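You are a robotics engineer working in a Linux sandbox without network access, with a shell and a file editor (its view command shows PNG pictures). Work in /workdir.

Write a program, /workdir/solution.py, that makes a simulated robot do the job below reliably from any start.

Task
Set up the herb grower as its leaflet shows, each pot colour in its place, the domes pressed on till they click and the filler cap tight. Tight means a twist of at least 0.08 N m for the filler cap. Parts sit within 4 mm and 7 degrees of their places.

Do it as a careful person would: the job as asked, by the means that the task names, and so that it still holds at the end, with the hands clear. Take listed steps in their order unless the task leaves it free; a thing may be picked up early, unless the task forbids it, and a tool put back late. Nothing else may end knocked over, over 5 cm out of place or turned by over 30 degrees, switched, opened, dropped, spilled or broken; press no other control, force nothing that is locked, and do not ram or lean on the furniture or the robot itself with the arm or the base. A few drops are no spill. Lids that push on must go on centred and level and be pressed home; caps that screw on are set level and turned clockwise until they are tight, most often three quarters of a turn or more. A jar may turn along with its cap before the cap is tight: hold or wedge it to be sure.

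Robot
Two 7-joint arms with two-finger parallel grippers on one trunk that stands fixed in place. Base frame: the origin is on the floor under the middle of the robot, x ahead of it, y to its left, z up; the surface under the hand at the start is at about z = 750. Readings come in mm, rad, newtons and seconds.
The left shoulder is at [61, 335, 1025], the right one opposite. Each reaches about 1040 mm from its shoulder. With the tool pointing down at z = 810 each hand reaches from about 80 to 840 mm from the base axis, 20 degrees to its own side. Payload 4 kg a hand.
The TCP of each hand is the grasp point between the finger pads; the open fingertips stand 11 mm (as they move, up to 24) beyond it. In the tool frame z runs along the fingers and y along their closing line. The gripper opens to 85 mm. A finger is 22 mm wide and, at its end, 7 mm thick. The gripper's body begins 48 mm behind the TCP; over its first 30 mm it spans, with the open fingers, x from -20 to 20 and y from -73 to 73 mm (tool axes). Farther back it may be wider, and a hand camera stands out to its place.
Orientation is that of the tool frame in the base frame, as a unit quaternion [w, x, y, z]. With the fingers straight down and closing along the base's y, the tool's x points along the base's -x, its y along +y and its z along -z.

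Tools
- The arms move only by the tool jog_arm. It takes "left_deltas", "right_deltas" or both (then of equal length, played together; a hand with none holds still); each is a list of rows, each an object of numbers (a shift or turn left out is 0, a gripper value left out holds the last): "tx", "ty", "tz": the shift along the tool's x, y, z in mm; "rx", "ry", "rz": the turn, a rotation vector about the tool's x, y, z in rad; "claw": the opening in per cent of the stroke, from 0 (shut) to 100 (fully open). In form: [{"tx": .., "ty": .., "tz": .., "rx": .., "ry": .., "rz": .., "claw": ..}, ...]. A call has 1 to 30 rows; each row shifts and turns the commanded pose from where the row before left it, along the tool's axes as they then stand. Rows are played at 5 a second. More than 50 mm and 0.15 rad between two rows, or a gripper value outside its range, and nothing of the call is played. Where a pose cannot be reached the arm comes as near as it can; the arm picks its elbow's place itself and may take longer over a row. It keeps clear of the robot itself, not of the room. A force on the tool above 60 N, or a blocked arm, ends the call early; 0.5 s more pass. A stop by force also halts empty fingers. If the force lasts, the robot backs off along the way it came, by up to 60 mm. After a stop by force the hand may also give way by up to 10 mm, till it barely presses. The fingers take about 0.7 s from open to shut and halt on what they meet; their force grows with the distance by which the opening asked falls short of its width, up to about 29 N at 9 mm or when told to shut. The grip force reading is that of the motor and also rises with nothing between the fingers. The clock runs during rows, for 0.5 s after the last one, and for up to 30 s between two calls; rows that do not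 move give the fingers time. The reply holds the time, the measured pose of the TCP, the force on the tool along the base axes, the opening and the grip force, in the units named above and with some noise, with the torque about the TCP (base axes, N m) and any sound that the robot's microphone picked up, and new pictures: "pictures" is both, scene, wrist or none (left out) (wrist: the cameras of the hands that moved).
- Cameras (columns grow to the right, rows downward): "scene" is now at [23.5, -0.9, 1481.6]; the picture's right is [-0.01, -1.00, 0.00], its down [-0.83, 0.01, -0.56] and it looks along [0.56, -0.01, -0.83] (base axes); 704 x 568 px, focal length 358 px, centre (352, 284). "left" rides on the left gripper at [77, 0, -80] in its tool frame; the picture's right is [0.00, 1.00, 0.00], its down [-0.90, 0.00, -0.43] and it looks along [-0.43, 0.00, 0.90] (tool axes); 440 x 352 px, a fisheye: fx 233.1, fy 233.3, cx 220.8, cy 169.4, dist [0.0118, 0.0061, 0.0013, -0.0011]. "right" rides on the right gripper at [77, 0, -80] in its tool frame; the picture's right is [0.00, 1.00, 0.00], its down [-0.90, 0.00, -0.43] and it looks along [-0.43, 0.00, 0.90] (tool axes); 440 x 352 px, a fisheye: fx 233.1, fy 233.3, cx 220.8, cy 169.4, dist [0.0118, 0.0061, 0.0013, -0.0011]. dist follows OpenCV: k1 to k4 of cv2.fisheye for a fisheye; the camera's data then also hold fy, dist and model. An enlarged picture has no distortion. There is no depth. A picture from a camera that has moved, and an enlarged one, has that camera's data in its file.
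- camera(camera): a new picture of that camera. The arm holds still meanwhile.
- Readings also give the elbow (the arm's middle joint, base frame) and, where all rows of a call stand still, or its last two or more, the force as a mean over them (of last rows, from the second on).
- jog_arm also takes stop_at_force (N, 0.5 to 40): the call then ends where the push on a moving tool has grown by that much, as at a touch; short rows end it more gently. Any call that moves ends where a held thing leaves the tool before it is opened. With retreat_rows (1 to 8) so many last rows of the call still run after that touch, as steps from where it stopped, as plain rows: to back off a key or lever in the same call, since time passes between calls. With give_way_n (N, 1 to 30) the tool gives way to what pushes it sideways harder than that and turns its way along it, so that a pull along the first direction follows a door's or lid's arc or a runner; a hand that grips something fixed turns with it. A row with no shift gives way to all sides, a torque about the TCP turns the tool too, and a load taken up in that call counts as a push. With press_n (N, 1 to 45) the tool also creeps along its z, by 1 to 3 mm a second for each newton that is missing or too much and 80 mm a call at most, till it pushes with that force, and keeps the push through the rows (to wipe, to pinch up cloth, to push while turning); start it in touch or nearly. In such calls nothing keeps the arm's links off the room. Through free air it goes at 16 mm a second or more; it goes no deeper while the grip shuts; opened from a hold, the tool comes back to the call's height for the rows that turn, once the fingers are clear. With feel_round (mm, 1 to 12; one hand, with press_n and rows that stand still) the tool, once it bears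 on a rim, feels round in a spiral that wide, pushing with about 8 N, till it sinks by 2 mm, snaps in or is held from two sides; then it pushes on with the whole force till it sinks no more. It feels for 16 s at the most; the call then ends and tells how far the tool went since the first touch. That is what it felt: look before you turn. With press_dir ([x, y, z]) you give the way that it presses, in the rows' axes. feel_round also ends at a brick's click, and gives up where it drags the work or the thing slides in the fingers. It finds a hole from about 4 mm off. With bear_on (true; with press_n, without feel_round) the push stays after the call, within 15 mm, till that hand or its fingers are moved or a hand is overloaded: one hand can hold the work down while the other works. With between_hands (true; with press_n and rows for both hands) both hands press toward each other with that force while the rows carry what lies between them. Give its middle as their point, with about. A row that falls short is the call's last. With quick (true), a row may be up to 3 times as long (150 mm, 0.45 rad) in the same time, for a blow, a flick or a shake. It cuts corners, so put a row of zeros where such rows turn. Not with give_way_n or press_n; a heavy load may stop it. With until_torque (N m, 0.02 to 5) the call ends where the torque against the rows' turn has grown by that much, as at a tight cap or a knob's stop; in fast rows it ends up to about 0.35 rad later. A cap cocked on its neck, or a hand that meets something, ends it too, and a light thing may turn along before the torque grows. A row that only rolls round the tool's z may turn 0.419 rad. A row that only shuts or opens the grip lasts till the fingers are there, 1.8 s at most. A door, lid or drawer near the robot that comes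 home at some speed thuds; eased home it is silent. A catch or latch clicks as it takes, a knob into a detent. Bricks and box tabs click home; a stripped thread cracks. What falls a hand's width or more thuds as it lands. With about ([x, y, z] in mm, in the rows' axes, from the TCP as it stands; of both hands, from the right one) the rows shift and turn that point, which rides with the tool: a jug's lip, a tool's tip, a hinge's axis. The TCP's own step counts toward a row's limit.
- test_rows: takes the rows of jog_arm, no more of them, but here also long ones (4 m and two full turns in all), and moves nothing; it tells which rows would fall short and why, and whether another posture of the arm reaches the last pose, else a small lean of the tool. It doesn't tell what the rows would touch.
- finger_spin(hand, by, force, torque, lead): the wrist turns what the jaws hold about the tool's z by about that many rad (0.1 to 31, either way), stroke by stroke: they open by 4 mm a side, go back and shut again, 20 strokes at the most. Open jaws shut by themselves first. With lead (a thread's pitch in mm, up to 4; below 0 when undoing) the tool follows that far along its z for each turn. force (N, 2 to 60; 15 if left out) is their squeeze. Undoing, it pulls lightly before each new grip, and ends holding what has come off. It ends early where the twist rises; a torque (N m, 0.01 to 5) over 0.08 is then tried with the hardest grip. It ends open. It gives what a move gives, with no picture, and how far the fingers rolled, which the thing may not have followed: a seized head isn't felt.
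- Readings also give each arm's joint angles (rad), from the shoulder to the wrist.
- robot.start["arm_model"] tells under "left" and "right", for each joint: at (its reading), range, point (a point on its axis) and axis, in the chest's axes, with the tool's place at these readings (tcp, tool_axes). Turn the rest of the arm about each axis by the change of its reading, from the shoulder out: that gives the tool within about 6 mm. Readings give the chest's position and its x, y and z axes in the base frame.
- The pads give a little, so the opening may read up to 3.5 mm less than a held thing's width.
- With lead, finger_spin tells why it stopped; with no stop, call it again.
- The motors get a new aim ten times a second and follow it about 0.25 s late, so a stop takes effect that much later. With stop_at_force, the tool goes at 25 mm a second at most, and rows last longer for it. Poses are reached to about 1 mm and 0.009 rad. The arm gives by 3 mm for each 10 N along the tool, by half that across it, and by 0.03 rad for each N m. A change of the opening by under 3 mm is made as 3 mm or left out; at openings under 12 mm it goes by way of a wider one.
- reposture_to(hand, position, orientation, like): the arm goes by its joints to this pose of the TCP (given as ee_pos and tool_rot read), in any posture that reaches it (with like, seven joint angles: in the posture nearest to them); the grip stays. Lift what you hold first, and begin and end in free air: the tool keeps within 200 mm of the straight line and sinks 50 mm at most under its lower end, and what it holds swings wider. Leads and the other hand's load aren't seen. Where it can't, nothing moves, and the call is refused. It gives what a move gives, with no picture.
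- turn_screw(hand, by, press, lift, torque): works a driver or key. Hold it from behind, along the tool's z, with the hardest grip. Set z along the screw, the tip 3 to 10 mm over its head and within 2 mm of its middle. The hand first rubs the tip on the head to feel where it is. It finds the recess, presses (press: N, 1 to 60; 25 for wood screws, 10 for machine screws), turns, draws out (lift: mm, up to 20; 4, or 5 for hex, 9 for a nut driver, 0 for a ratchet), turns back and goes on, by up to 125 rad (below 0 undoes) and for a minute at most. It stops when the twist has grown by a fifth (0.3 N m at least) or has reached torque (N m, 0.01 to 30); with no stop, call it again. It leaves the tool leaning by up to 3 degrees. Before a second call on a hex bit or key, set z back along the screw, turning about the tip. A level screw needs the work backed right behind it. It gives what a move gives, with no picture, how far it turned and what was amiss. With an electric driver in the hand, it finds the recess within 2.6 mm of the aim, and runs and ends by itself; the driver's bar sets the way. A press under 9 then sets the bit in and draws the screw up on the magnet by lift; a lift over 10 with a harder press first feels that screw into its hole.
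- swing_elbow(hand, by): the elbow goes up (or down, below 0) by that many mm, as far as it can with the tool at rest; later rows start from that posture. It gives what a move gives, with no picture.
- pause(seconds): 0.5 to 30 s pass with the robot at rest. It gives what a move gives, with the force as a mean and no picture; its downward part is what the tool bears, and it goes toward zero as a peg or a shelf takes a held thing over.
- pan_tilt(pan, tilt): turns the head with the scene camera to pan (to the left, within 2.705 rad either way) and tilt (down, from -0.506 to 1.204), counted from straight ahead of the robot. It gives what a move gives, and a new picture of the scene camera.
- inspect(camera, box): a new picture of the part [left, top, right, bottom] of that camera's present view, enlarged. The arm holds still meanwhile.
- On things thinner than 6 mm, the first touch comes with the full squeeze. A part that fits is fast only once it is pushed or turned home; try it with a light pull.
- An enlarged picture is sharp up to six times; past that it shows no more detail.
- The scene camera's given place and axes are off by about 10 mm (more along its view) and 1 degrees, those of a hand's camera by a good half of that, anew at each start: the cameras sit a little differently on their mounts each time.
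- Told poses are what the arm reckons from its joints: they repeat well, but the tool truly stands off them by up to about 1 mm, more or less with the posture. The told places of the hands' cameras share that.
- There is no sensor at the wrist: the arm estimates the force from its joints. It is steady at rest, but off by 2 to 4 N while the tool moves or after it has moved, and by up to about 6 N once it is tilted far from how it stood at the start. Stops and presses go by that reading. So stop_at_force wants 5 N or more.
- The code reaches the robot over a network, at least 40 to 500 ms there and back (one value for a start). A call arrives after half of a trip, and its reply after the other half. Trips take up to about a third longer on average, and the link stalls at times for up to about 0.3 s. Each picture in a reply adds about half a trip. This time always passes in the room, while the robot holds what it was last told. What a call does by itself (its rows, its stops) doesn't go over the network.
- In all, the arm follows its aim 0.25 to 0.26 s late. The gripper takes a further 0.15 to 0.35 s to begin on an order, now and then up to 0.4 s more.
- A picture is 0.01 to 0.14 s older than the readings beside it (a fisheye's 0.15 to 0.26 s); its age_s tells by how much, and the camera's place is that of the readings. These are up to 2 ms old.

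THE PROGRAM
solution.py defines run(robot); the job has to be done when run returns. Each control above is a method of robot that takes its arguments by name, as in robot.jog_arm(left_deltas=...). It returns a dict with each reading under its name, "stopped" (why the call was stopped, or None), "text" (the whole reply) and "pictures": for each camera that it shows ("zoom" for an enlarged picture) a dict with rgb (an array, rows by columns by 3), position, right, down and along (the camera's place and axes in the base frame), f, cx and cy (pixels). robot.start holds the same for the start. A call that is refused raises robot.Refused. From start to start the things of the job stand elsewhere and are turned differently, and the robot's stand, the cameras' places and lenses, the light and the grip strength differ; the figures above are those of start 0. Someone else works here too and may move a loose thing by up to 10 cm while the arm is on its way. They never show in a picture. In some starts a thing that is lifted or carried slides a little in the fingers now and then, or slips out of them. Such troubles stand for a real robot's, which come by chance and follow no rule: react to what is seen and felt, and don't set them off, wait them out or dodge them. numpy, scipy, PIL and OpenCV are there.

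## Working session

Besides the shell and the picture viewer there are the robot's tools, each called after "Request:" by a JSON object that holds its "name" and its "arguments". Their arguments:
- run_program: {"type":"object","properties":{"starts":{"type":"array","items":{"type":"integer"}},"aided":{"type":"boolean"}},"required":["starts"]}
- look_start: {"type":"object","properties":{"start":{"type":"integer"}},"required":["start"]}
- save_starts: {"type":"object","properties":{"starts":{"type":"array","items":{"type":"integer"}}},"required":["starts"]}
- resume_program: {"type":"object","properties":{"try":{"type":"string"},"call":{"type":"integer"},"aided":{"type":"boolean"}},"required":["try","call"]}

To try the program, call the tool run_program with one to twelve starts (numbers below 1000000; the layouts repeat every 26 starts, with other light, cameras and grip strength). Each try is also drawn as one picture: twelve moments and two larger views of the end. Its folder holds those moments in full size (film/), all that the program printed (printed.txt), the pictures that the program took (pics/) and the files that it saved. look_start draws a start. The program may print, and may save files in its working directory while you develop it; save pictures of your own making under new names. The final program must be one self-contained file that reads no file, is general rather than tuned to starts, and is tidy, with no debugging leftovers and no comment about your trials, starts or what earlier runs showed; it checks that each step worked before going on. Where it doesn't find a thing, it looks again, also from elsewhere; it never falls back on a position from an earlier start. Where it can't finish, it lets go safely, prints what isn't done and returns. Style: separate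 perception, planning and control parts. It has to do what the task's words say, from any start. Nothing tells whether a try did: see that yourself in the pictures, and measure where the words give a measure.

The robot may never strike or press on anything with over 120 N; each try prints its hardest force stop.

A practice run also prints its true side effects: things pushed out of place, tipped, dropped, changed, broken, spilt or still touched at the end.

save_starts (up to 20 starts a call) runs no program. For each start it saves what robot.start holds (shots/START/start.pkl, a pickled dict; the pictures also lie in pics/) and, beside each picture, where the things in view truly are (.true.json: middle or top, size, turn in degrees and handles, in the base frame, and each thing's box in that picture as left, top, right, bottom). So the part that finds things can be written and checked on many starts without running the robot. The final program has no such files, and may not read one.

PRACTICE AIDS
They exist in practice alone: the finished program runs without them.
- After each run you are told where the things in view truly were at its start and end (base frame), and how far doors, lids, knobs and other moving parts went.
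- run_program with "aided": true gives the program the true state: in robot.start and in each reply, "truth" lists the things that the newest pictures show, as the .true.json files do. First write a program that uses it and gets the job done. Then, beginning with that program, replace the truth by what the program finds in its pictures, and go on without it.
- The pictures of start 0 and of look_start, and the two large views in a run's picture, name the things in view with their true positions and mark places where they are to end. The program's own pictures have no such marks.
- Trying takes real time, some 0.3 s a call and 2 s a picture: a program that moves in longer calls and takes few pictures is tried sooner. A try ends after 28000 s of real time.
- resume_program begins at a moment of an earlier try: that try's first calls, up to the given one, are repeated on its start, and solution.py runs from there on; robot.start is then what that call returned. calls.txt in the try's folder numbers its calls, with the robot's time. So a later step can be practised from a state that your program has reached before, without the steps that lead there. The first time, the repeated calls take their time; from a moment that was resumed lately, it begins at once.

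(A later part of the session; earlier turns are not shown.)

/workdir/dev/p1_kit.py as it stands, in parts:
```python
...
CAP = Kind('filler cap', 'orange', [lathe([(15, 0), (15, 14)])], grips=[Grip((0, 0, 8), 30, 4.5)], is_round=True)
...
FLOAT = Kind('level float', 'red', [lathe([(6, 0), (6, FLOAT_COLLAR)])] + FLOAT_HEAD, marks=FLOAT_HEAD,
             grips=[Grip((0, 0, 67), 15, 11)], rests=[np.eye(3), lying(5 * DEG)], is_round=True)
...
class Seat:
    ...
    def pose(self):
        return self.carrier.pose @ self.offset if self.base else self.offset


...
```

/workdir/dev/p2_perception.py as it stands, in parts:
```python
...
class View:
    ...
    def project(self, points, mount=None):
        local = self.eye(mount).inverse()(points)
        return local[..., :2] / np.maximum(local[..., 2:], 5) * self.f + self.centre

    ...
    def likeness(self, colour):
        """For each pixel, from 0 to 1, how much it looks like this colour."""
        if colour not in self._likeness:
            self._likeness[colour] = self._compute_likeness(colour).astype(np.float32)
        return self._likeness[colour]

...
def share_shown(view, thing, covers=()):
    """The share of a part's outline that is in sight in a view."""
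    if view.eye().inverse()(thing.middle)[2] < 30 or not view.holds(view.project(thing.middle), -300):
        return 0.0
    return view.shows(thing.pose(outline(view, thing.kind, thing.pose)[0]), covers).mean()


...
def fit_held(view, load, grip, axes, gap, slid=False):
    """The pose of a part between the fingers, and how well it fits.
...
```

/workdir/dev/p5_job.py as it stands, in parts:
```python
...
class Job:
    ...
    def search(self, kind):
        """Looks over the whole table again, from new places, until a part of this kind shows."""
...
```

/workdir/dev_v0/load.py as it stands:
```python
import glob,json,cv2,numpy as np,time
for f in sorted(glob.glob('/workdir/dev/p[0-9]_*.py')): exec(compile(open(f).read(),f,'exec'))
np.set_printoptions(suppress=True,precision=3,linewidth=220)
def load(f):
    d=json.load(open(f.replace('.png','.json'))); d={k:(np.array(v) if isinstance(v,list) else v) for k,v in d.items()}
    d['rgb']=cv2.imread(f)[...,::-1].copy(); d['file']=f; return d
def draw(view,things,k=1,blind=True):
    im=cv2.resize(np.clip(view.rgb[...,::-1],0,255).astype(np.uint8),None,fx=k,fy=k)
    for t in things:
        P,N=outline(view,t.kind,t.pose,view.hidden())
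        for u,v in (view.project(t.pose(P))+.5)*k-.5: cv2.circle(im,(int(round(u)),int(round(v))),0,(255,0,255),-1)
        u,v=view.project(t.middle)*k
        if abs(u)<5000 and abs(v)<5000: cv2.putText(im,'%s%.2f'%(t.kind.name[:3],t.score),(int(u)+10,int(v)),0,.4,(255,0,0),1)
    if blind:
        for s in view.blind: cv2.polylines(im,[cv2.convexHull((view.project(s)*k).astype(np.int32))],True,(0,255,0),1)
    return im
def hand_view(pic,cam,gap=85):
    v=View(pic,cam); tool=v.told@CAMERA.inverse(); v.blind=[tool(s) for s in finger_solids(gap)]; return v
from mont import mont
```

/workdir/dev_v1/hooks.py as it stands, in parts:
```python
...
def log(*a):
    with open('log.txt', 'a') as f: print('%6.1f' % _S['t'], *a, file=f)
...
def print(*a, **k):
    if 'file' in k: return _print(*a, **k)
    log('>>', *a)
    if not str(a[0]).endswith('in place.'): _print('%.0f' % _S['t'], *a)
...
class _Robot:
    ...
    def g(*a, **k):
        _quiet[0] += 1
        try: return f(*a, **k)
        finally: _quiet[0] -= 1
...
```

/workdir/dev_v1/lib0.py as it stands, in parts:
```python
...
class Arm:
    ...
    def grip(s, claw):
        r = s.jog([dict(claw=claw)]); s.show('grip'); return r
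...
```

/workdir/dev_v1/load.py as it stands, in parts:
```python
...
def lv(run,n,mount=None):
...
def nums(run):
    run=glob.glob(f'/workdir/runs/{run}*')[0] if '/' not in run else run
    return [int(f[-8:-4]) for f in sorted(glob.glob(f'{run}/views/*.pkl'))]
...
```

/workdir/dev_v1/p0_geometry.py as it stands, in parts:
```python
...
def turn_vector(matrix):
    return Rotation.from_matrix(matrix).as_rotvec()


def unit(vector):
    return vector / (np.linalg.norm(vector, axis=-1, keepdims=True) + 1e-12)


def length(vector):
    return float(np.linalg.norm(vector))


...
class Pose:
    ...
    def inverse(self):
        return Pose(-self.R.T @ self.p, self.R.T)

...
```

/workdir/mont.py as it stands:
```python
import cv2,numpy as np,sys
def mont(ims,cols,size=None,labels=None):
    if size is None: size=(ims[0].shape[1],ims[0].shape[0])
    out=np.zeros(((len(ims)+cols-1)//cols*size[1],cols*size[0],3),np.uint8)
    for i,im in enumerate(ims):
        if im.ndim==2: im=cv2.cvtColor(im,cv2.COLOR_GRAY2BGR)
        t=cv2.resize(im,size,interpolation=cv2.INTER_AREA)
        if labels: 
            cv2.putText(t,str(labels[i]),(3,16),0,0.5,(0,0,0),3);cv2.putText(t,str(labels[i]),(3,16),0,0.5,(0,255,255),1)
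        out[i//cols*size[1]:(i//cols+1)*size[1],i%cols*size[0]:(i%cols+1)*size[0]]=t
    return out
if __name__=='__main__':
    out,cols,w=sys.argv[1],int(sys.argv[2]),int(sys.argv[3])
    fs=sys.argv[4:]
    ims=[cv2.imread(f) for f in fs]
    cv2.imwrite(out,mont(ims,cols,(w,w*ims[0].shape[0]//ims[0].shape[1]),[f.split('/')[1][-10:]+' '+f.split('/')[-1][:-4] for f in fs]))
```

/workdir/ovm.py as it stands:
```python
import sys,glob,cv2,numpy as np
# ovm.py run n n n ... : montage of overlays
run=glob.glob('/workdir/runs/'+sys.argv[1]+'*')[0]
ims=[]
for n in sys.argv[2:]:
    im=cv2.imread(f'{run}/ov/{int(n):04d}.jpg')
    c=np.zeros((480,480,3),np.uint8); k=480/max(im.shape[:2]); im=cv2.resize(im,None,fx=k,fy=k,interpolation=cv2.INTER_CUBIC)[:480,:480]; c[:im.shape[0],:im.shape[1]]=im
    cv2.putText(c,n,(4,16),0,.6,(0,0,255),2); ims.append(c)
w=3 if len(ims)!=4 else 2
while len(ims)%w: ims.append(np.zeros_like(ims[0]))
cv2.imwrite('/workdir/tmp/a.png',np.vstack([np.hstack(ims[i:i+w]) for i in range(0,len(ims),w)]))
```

```bash
cd /workdir; cat > t16.py <<'E'
exec(open('/workdir/dev/load.py').read())
def true(v,k,pose):
    T=[t for t in (v.truth or []) if k.name.split()[-1] in t['name'] and 'centre' in t]
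    if not T: return None
    m=pose(k.middle); t=min(T,key=lambda t:length(m-t['centre']))
    return m-t['centre'] if length(m-t['centre'])<20 else None
for run in sys.argv[1:]:
    for n in nums(run):
        v=lv(run,n)
        if v.load is None: continue
        k=v.load.kind; grip=min(k.grips,key=lambda g:length(v.load.pose(g.point)-v.tool.p))
        y=v.tool.R[:,1]; up=unit(Z-y*y[2]); axes=np.c_[np.cross(y,up),y,up]
        gap=2*abs((v.tool.inverse()(v.fingers[0]))[:,1]).min()
        out=[]
        for slid in (False,True):
            p,q=fit_held(v,v.load,grip,axes,gap,slid)
            e=true(v,k,p); d=axes.T@(p(grip.point)-v.load.pose(grip.point))
            out.append('q%.2f %4.1f %4.1f r%4.1f e %s'%(q,d[0],d[2],np.degrees(turn_vector(p.R@v.load.pose.R.T)@y),'' if e is None else '%4.1f %4.1f'%tuple((axes.T@e)[[0,2]])))
        print(run[9:],n,k.name.split()[-1],*out,sep='|')
E
python3 t16.py 015_start1 015_start3 015_start9 015_start21 | sort -t'|' -k3,3 -s
```

```text
1|463|cap|q0.61  2.5  0.0 r 0.0 e |q0.99 -0.2  2.6 r-0.6 e 
3|393|cap|q0.82  0.2  0.0 r-0.0 e |q0.93 -0.0  0.3 r-0.3 e 
9|408|cap|q0.91  0.4  0.0 r-0.0 e |q0.79  0.5 -0.5 r-6.4 e 
1|58|deck|q0.95 -1.9  0.1 r-0.0 e -0.1 -0.0|q0.95 -1.9  0.3 r-0.1 e -0.1  0.2
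3|58|deck|q0.78  1.0  0.0 r 0.0 e -0.1 -0.4|q0.95  1.1  0.6 r 0.1 e -0.0  0.2
9|58|deck|q0.66  0.4  0.0 r 0.0 e -0.1  0.3|q0.92  0.9  1.2 r 0.2 e  0.4  1.5
21|58|deck|q0.84 -2.9 -0.0 r 0.1 e -4.7  0.2|q0.83 -2.9 -0.2 r-0.0 e -4.7  0.1
21|61|deck|q0.94  4.4 -0.0 r-0.0 e  1.2  0.8|q0.96  4.1 -4.3 r-0.9 e  1.1 -3.2
21|81|deck|q0.72  1.6 -0.0 r 0.0 e  0.8 -0.3|q0.92  1.6 -0.7 r 0.2 e  0.7 -0.9
1|302|dome|q0.98 -0.0 -0.0 r-0.3 e  0.9 -0.1|q1.00  0.5 -0.7 r 0.0 e  1.4 -0.8
1|325|dome|q0.96 -0.4 -0.0 r-0.1 e |q0.98 -0.3 -0.2 r-0.1 e 
1|346|dome|q0.95  0.2 -0.0 r-0.1 e -0.6  0.3|q0.99  0.6 -1.5 r 0.0 e -0.3 -1.2
1|368|dome|q0.95  0.6  0.0 r-0.1 e |q0.99  1.1 -1.4 r 0.1 e 
1|395|dome|q0.83  2.1  0.0 r 0.1 e |q1.00  0.9  2.2 r 0.6 e 
1|407|dome|q0.76  0.1  0.0 r 0.2 e |q0.96 -1.5  2.9 r 0.3 e 
1|419|dome|q0.76  0.2  0.0 r 0.1 e |q1.00 -1.5  2.9 r 0.2 e 
1|442|dome|q0.96 -0.3  0.0 r-0.3 e |q0.96 -0.3  0.1 r-0.6 e 
3|273|dome|q0.92  0.2  0.0 r 0.1 e -0.2 -0.1|q0.53 -3.5 -5.6 r-23.6 e -3.7 -5.6
3|297|dome|q0.96  0.6 -0.0 r 0.1 e |q0.98 -0.1  0.9 r-0.5 e 
3|318|dome|q0.91  0.1 -0.0 r 0.2 e |q0.99 -0.5  1.0 r 0.0 e 
3|339|dome|q0.89 -0.1  0.0 r 0.0 e |q0.89 -1.1  0.9 r-0.7 e 
3|360|dome|q0.99 -1.0  0.0 r 0.0 e -0.1 -0.4|q0.99 -1.2  0.6 r-0.1 e -0.4  0.2
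9|290|dome|q0.98  0.5  0.0 r 0.3 e  0.6 -0.4|q0.99  0.8 -0.7 r 0.8 e  1.0 -1.1
9|311|dome|q1.00  0.4  0.0 r 0.3 e |q0.57 -2.8 -7.7 r-28.2 e 
9|332|dome|q0.99  0.6  0.0 r 0.3 e |q0.64 -2.9 -7.0 r-27.8 e 
9|353|dome|q0.97  1.2  0.0 r 0.2 e  0.9 -0.2|q0.98  1.1  0.1 r 0.4 e  0.8 -0.1
9|374|dome|q0.91  0.1 -0.0 r-0.1 e |q1.00  0.7 -1.9 r 0.1 e 
1|485|float|q0.83  0.4  0.0 r-0.0 e -0.6 -0.4|q0.90  0.3 -0.4 r-0.4 e -0.5 -0.8
3|414|float|q0.75 -0.3 -0.0 r-0.0 e  0.5  0.3|q0.78 -1.1  0.9 r-0.8 e  0.0  1.2
9|427|float|q0.88  0.3  0.0 r-0.0 e  1.6  0.3|q0.97 -0.9  1.8 r-0.6 e  0.6  2.1
1|540|lamp|q0.95 -0.4  0.0 r-0.0 e -1.2 -0.1|q0.95 -0.4  0.1 r 0.1 e -1.3 -0.1
3|469|lamp|q0.68 -0.6 -0.0 r-0.0 e -0.7  0.4|q0.59 -0.5 -1.0 r 1.0 e -0.7 -1.5
9|507|lamp|q0.90  0.3  0.0 r-0.0 e -0.0  0.5|q0.91  0.5 -0.1 r-0.2 e  0.1  0.6
1|204|plug|q1.00  0.3  0.0 r-0.0 e  0.2 -0.2|q1.00  0.5  0.2 r-3.4 e  1.6  0.0
1|225|plug|q0.80  2.2  0.0 r 0.0 e  1.3 -2.7|q0.95  0.9  1.3 r-0.7 e  0.2 -1.4
1|243|plug|q0.78 -0.3 -0.0 r-0.0 e -0.6 -0.6|q0.94  0.4 -0.8 r-0.7 e  0.3 -1.4
1|261|plug|q0.99  1.1 -0.0 r-0.3 e -0.4 -0.9|q0.99  0.8  0.8 r-0.6 e -0.6 -0.0
1|279|plug|q0.69  2.9  0.0 r 0.0 e  2.0 -2.3|q0.97  1.5  1.6 r 2.0 e -0.2 -0.7
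3|169|plug|q0.78 -0.1 -0.0 r-0.0 e  0.2 -0.3|q0.73  1.6 -2.1 r 1.0 e  1.6 -2.4
3|187|plug|q0.81  1.1 -0.0 r-0.1 e  0.3 -0.6|q0.86  3.5  2.1 r 3.8 e  1.3  1.5
3|205|plug|q0.72 -0.4 -0.0 r-0.0 e -0.4 -0.8|q0.84  1.2 -1.7 r-0.0 e  1.2 -2.5
3|223|plug|q0.87 -1.1 -0.0 r-0.1 e  1.0 -1.3|q0.98 -1.5  1.3 r-0.4 e  0.7 -0.0
3|241|plug|q1.00  0.1  0.0 r-0.1 e -0.5 -0.1|q1.00  0.3 -0.4 r-0.0 e -0.4 -0.5
9|181|plug|q0.96  1.3  0.0 r-0.0 e  2.2 -1.7|q1.00  0.0  0.7 r-1.3 e  1.4 -1.0
9|202|plug|q0.98  0.7  0.0 r-0.0 e  1.8 -0.1|q0.98 -0.3 -0.2 r-1.5 e  1.3 -0.3
9|220|plug|q0.98  0.4  0.0 r-0.0 e  2.0 -1.1|q0.69 -0.5 -6.2 r-5.1 e  2.9 -7.2
9|251|plug|q0.87  1.2  0.0 r-0.0 e  2.4 -0.6|q0.69  0.2 -5.0 r-4.3 e  3.0 -5.6
9|269|plug|q0.89  1.6  0.0 r 0.0 e  2.3 -1.1|q0.89  1.7 -0.5 r-0.2 e  2.4 -1.6
21|191|plug|q0.73  0.2  0.0 r-0.0 e  1.0 -0.9|q1.00 -0.2  0.3 r-0.7 e  0.9 -0.6
21|209|plug|q0.87 -0.2 -0.0 r-0.1 e  0.6 -0.4|q1.00  0.1 -0.4 r-0.6 e  1.0 -0.8
21|227|plug|q0.86  0.7 -0.0 r-0.1 e  0.8 -0.9|q0.98  0.9 -0.4 r-0.7 e  1.2 -1.2
21|245|plug|q0.87  0.3 -0.0 r-0.0 e  1.4 -0.6|q0.98  0.5 -0.3 r-0.6 e  1.8 -0.9
1|518|pole|q0.13  3.5 -0.0 r 0.0 e  3.0 -0.1|q0.24  3.6 -0.6 r 0.6 e  2.5 -0.7
3|447|pole|q0.86  2.7  0.0 r-0.0 e  2.4 -0.6|q0.88  1.3  1.2 r-1.0 e  1.9  0.6
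9|460|pole|q0.87  1.6  0.0 r-0.0 e  1.2  0.5|q0.93  1.6 -4.0 r-0.3 e  1.4 -3.5
1|76|pot|q0.97 -0.7 -0.1 r 0.1 e  0.1  0.6|q0.75  0.6 -3.2 r 1.1 e  1.0 -2.5
1|94|pot|q0.95  0.0 -0.0 r-0.0 e -0.1 -0.4|q0.63  0.6 -4.3 r-4.8 e  2.2 -4.7
1|115|pot|q0.79  1.7  0.0 r-0.0 e  1.6 -2.7|q1.00  0.5  2.8 r 0.4 e  0.2  0.1
1|135|pot|q0.51 -1.0 -0.0 r-0.0 e -0.6  0.2|q0.69  1.6 -7.7 r-0.2 e  2.1 -7.5
1|181|pot|q0.53  0.3  0.0 r 0.0 e  0.8  0.2|q0.72  3.3 -4.7 r 1.3 e  3.3 -4.5
1|184|pot|q0.78  0.1 -0.0 r-0.0 e  3.1 -4.8|q0.79  0.2 -0.2 r 0.0 e  3.2 -5.0
3|76|pot|q0.58 -0.3  0.0 r 0.0 e  0.0  0.1|q0.69  0.9 -1.6 r 0.9 e  0.9 -1.4
3|94|pot|q0.99 -0.1 -0.0 r 0.0 e -0.1 -0.0|q0.81 -0.5 -4.7 r-0.1 e -0.5 -4.7
3|112|pot|q0.64 -0.3  0.0 r 0.0 e  0.9 -0.1|q0.93 -0.1  0.6 r 1.3 e  0.7  0.5
3|130|pot|q0.77  0.0 -0.0 r-0.1 e  0.2 -0.0|q1.00 -0.3  0.5 r 1.2 e -0.6  0.5
3|148|pot|q0.96 -0.4  0.0 r-0.1 e  0.2 -0.1|q0.86 -0.4 -5.1 r-2.2 e  1.0 -5.1
9|79|pot|q0.59 -1.5  0.0 r 0.1 e  0.7  0.1|q0.95 -0.7  0.3 r 1.3 e  1.1  0.4
9|99|pot|q0.92  0.1  0.0 r 0.1 e  1.1  0.0|q0.80  0.7 -3.0 r-11.1 e  5.5 -2.6
9|119|pot|q0.60 -0.4  0.0 r 0.0 e  0.9  0.5|q0.81  4.5 -4.6 r 3.0 e  4.8 -4.1
9|143|pot|q0.65 -0.1 -0.0 r 0.1 e  1.1  0.1|q0.81  1.9 -3.1 r 1.2 e  2.7 -3.0
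9|161|pot|q0.85 -0.1  0.0 r-0.0 e  1.5 -0.8|q0.58 -0.1 -8.4 r-2.8 e  2.5 -9.2
21|99|pot|q0.75 -0.5 -0.0 r 0.0 e -0.1 -0.2|q1.00 -0.4 -1.4 r-0.1 e  0.0 -1.6
21|117|pot|q0.72 -0.8 -0.0 r 0.1 e  0.1  0.3|q0.77  2.9 -6.6 r 1.4 e  3.2 -6.3
21|135|pot|q0.85 -0.0 -0.0 r 0.0 e  0.7  0.3|q0.98  0.1 -0.6 r 0.9 e  0.6 -0.3
21|153|pot|q0.73 -0.4 -0.0 r-0.0 e -0.4  0.6|q0.89 -2.1 -6.5 r-1.4 e -1.6 -5.9
21|171|pot|q0.72 -0.8 -0.0 r 0.0 e -0.1 -0.3|q0.80  3.3 -6.5 r 1.7 e  3.4 -6.8
```

```bash
cd /workdir; python3 - <<'E'
import re,glob,collections
D=collections.defaultdict(list); Ph=[]
for f in sorted(glob.glob('runs/015*/log.txt')):
    L=open(f).read().split('\n')
    for i,l in enumerate(L):
        m=re.search(r'notice \[(\d+)\] [\d.]+s (.*)',l)
        if m:
            p=[x for x in L[max(0,i-4):i] if ' plan ' in x]
            if not p: continue
            k=re.search(r'plan (.*?) \[([^]]*)\]',p[-1]); pos=[float(x) for x in k.group(2).split()]
            ok=False
            for it in m.group(2).split('; '):
                mm=re.match(r'(.*?) \[([^]]*)\] (tilt \d+ )?([\d.]+)',it)
                if not mm: continue
                q=[float(x) for x in mm.group(2).split()]
                if mm.group(1)==k.group(1) and abs(q[0]-pos[0])+abs(q[1]-pos[1])<15: D[k.group(1).split()[-1]].append(mm.group(4)[1:]+('L' if mm.group(3) else '')); ok=True
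            if not ok: Ph.append((f[9:16],l[:150],p[-1][:60]))
for k,v in D.items(): print(k,' '.join(v))
for p in Ph: print(p)
E
python3 ovm.py 015_start1 518 456 463 395
```

```text
deck .91 .83 .83 .87 .85
pot .96 .95 .87 .97 .88 .88L .87 .96 .85 .92 .97 .87 .85 .93 .89 .82 .97 .85 .91 .88 .97
plug .97 .95 .97 .98 .90 .99 .98 .92 .93 .91 .88 .89 .99 .97 .98 .96 .94 .89L .92 .98
dome .84 .88 .93 .88 .86 .79 .80 .80 .99 .88 .70 .74 .89 .85 .85 .72 .90
cap .60 .95 .94 .90 .92
float .88 .88 .87
pole .86L .80L .92L .75L .81L .73L
lamp .95 .96 .95 .96 .96
('start1/', ' 287.0     notice [156] 0.7s green pot [546.3 517.8 768.7] tilt 77 0.75; lamp pole [592.3 785.3 756. ] tilt 90 0.56', ' 279.9   plan green pot [485.1 539.4 775.5] 0.6s cost 2.0 si')
('start1/', ' 290.5     notice [159] 2.0s lamp pole [558.1 475.2 756. ] tilt 90 0.91; green pot [546.7 517.7 768.7] tilt 77 0.80; lamp pole [470.2 862.8 756. ] til', ' 279.9   plan green pot [485.1 539.4 775.5] 0.6s cost 2.0 si')
('start1/', ' 698.6     notice [382] 2.1s dome [ 522.3 -521.8  769. ] tilt 90 0.55; lamp pole [ 614.8 -857.1  756. ] tilt 90 0.54; dome [ 519.6 -616.9  769. ] tilt', ' 684.3   plan dome [ 527.5 -643.8  768.5] 8.7s cost 8.7 side')
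('start1/', ' 702.9     notice [385] 2.2s dome [ 520.1 -616.   769. ] tilt 90 0.57; lamp pole [ 614.5 -856.5  756. ] tilt 90 0.54; dome [ 517.7 -521.6  769. ] tilt', ' 684.3   plan dome [ 527.5 -643.8  768.5] 8.7s cost 8.7 side')
```

View /workdir/tmp/a.png

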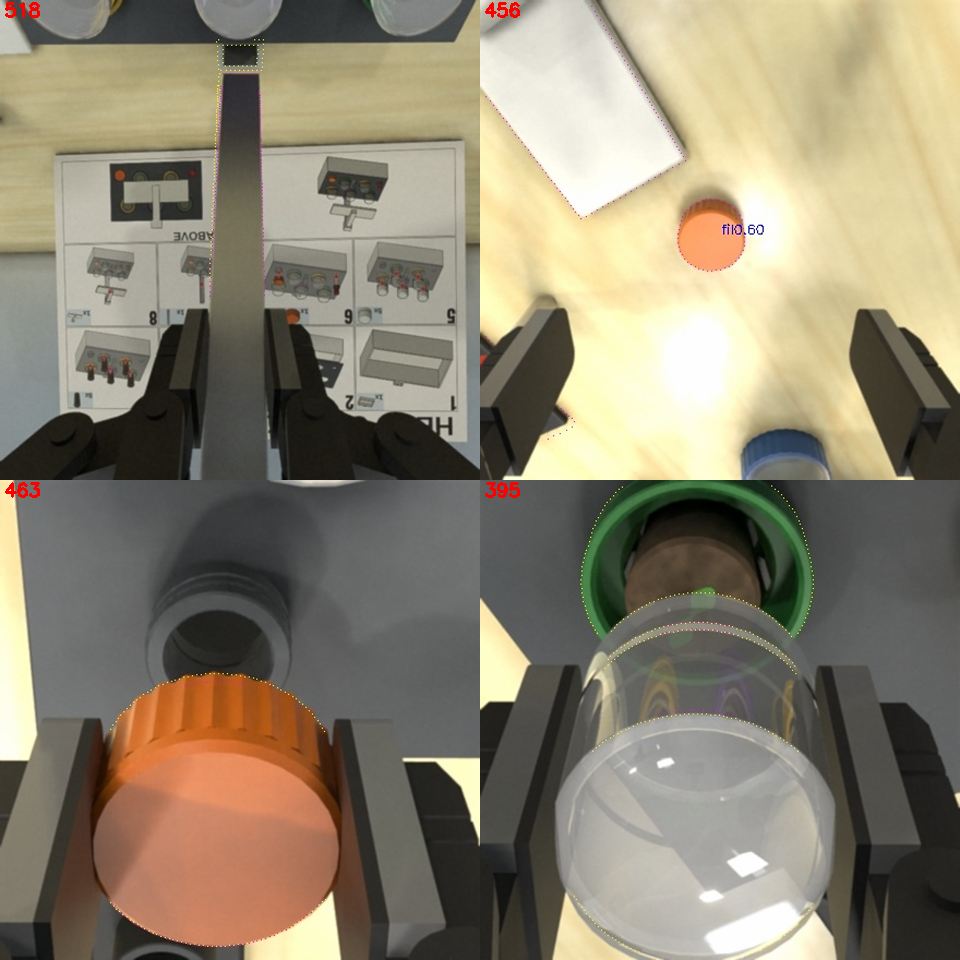

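```bash
cd /workdir; cat > t15.py <<'E'
exec(open('/workdir/dev/load.py').read())
v=lv('015_start1',456)
for p in [(212,220),(200,230),(212,192),(225,215)]:
    print(p,v.raw[p[1],p[0]],v.colour[p[1],p[0]],v.likeness('orange')[p[1],p[0]],v.likeness('red')[p[1],p[0]])
print(v.camera.wood)
for run in ['015_start1','015_start3','015_start9','015_start21']:
  for n in nums(run)[:8]:
    v=lv(run,n); last=lv(run,nums(run)[14])
    for t in last.loose:
        if t.kind in(CAP,FLOAT) and share_shown(v,t)>.8:
            p=np.round(v.project(t.pose((0,0,t.kind.height-2)))).astype(int)
            print(run,n,t.kind.name,v.raw[p[1],p[0]],v.colour[p[1],p[0]],round(float(v.likeness(t.kind.colour)[p[1],p[0]]),2))
E
python3 t15.py
```

```text
(212, 220) [255 166 111] [-0.22  0.35 -0.14] 0.079798564 0.0
(200, 230) [255 165 108] [-0.23  0.35 -0.15] 0.112317085 0.0032282087
(212, 192) [176  96  41] [-0.81  0.51 -0.49] 1.0 0.0
(225, 215) [255 168 116] [-0.21  0.34 -0.1 ] 0.0 0.0
[ 5.38  0.06 -0.25]
015_start1 19 filler cap [253 135  56] [-0.5   0.55 -0.56] 1.0
015_start1 19 level float [245  93  81] [-0.52  0.87  0.12] 1.0
015_start1 22 filler cap [254 156  96] [-0.29  0.41 -0.2 ] 0.45
015_start1 22 level float [244  96  84] [-0.5   0.83  0.13] 1.0
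015_start1 28 filler cap [255 138  58] [-0.48  0.53 -0.55] 1.0
015_start1 28 level float [248  95  83] [-0.5   0.85  0.12] 1.0
015_start3 19 level float [143  55  49] [-0.62  0.86  0.12] 1.0
015_start3 22 level float [142  55  49] [-0.63  0.86  0.12] 1.0
015_start3 22 filler cap [144  79  37] [-0.6   0.54 -0.46] 1.0
015_start3 28 level float [145  49  41] [-0.71  0.98  0.08] 1.0
015_start9 19 level float [209  74  65] [-0.58  0.94  0.11] 1.0
015_start9 22 filler cap [176  94  45] [-0.67  0.54 -0.45] 1.0
015_start9 28 level float [186  69  61] [-0.67  0.89  0.12] 1.0
015_start21 14 filler cap [162  84  38] [-0.36  0.55 -0.46] 1.0
015_start21 14 level float [146  57  54] [-0.4   0.78  0.17] 1.0
015_start21 25 level float [178  77  73] [-0.3   0.71  0.19] 1.0
015_start21 28 filler cap [163  88  46] [-0.43  0.51 -0.35] 1.0
015_start21 28 level float [153  74  69] [-0.38  0.62  0.19] 1.0
```

```bash
cd /workdir; grep -n "fit [0-9]* plug q 0.[0-5]" runs/015*/log.txt | cut -c1-170
```

```text
runs/015_start1/log.txt:232: 397.8     fit 212 plug q 0.30 moved [1.1 0.1 3.2] [-0.   0.3 -0. ] true-err [ 0.9 -0.9  3.5] tilt 0 yaw -141.0
runs/015_start1/log.txt:235: 400.4     fit 215 plug q 0.39 moved [-0.1 -0.8 13.2] [0.5 0.1 0. ] true-err [-0.3 -1.9 13.5] tilt 0 yaw -141.0
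runs/015_start1/log.txt:322: 522.3     fit 287 plug q 0.47 moved [-2.3 -1.3  2.2] [ 0.2 -0.4 -0. ] true-err [-1.  -3.2  2.5] tilt 0 yaw 29.0
runs/015_start1/log.txt:325: 526.3     fit 290 plug q 0.56 moved [-0.7  0.1  4.8] [-0.2 -0.   0. ] true-err [-0.1 -2.2  5.1] tilt 0 yaw 29.0
runs/015_start9/log.txt:212: 330.2     fit 189 plug q 0.40 moved [-1.1 -0.3  0.9] [ 0.  -0.2 -0. ] true-err [-2.  -4.5  1.3] tilt 0 yaw 99.0
runs/015_start9/log.txt:215: 334.1     fit 192 plug q 0.55 moved [0.9 2.1 6.8] [-0.7  0.3  0. ] true-err [ 0.7 -2.4  7.2] tilt 0 yaw 99.0
runs/015_start9/log.txt:315: 479.7     fit 277 plug q 0.43 moved [-0.5 -1.2  1.5] [ 0.2 -0.   0. ] true-err [-2.7 -4.2  1.9] tilt 0 yaw 64.0
runs/015_start9/log.txt:318: 484.0     fit 280 plug q 0.47 moved [0.7 1.7 6.9] [-0.6  0.4 -0. ] true-err [-0.8 -1.8  7.3] tilt 0 yaw 64.0
```

```bash
cd /workdir; python3 ovm.py 015_start1 212 215 287; cp tmp/a.png tmp/b.png; python3 ovm.py 015_start9 189 192 277;  python3 -c "
import cv2,numpy as np
cv2.imwrite('tmp/a.png',np.vstack([cv2.imread('tmp/b.png'),cv2.imread('tmp/a.png')]))"
```

```text
(no output)
```

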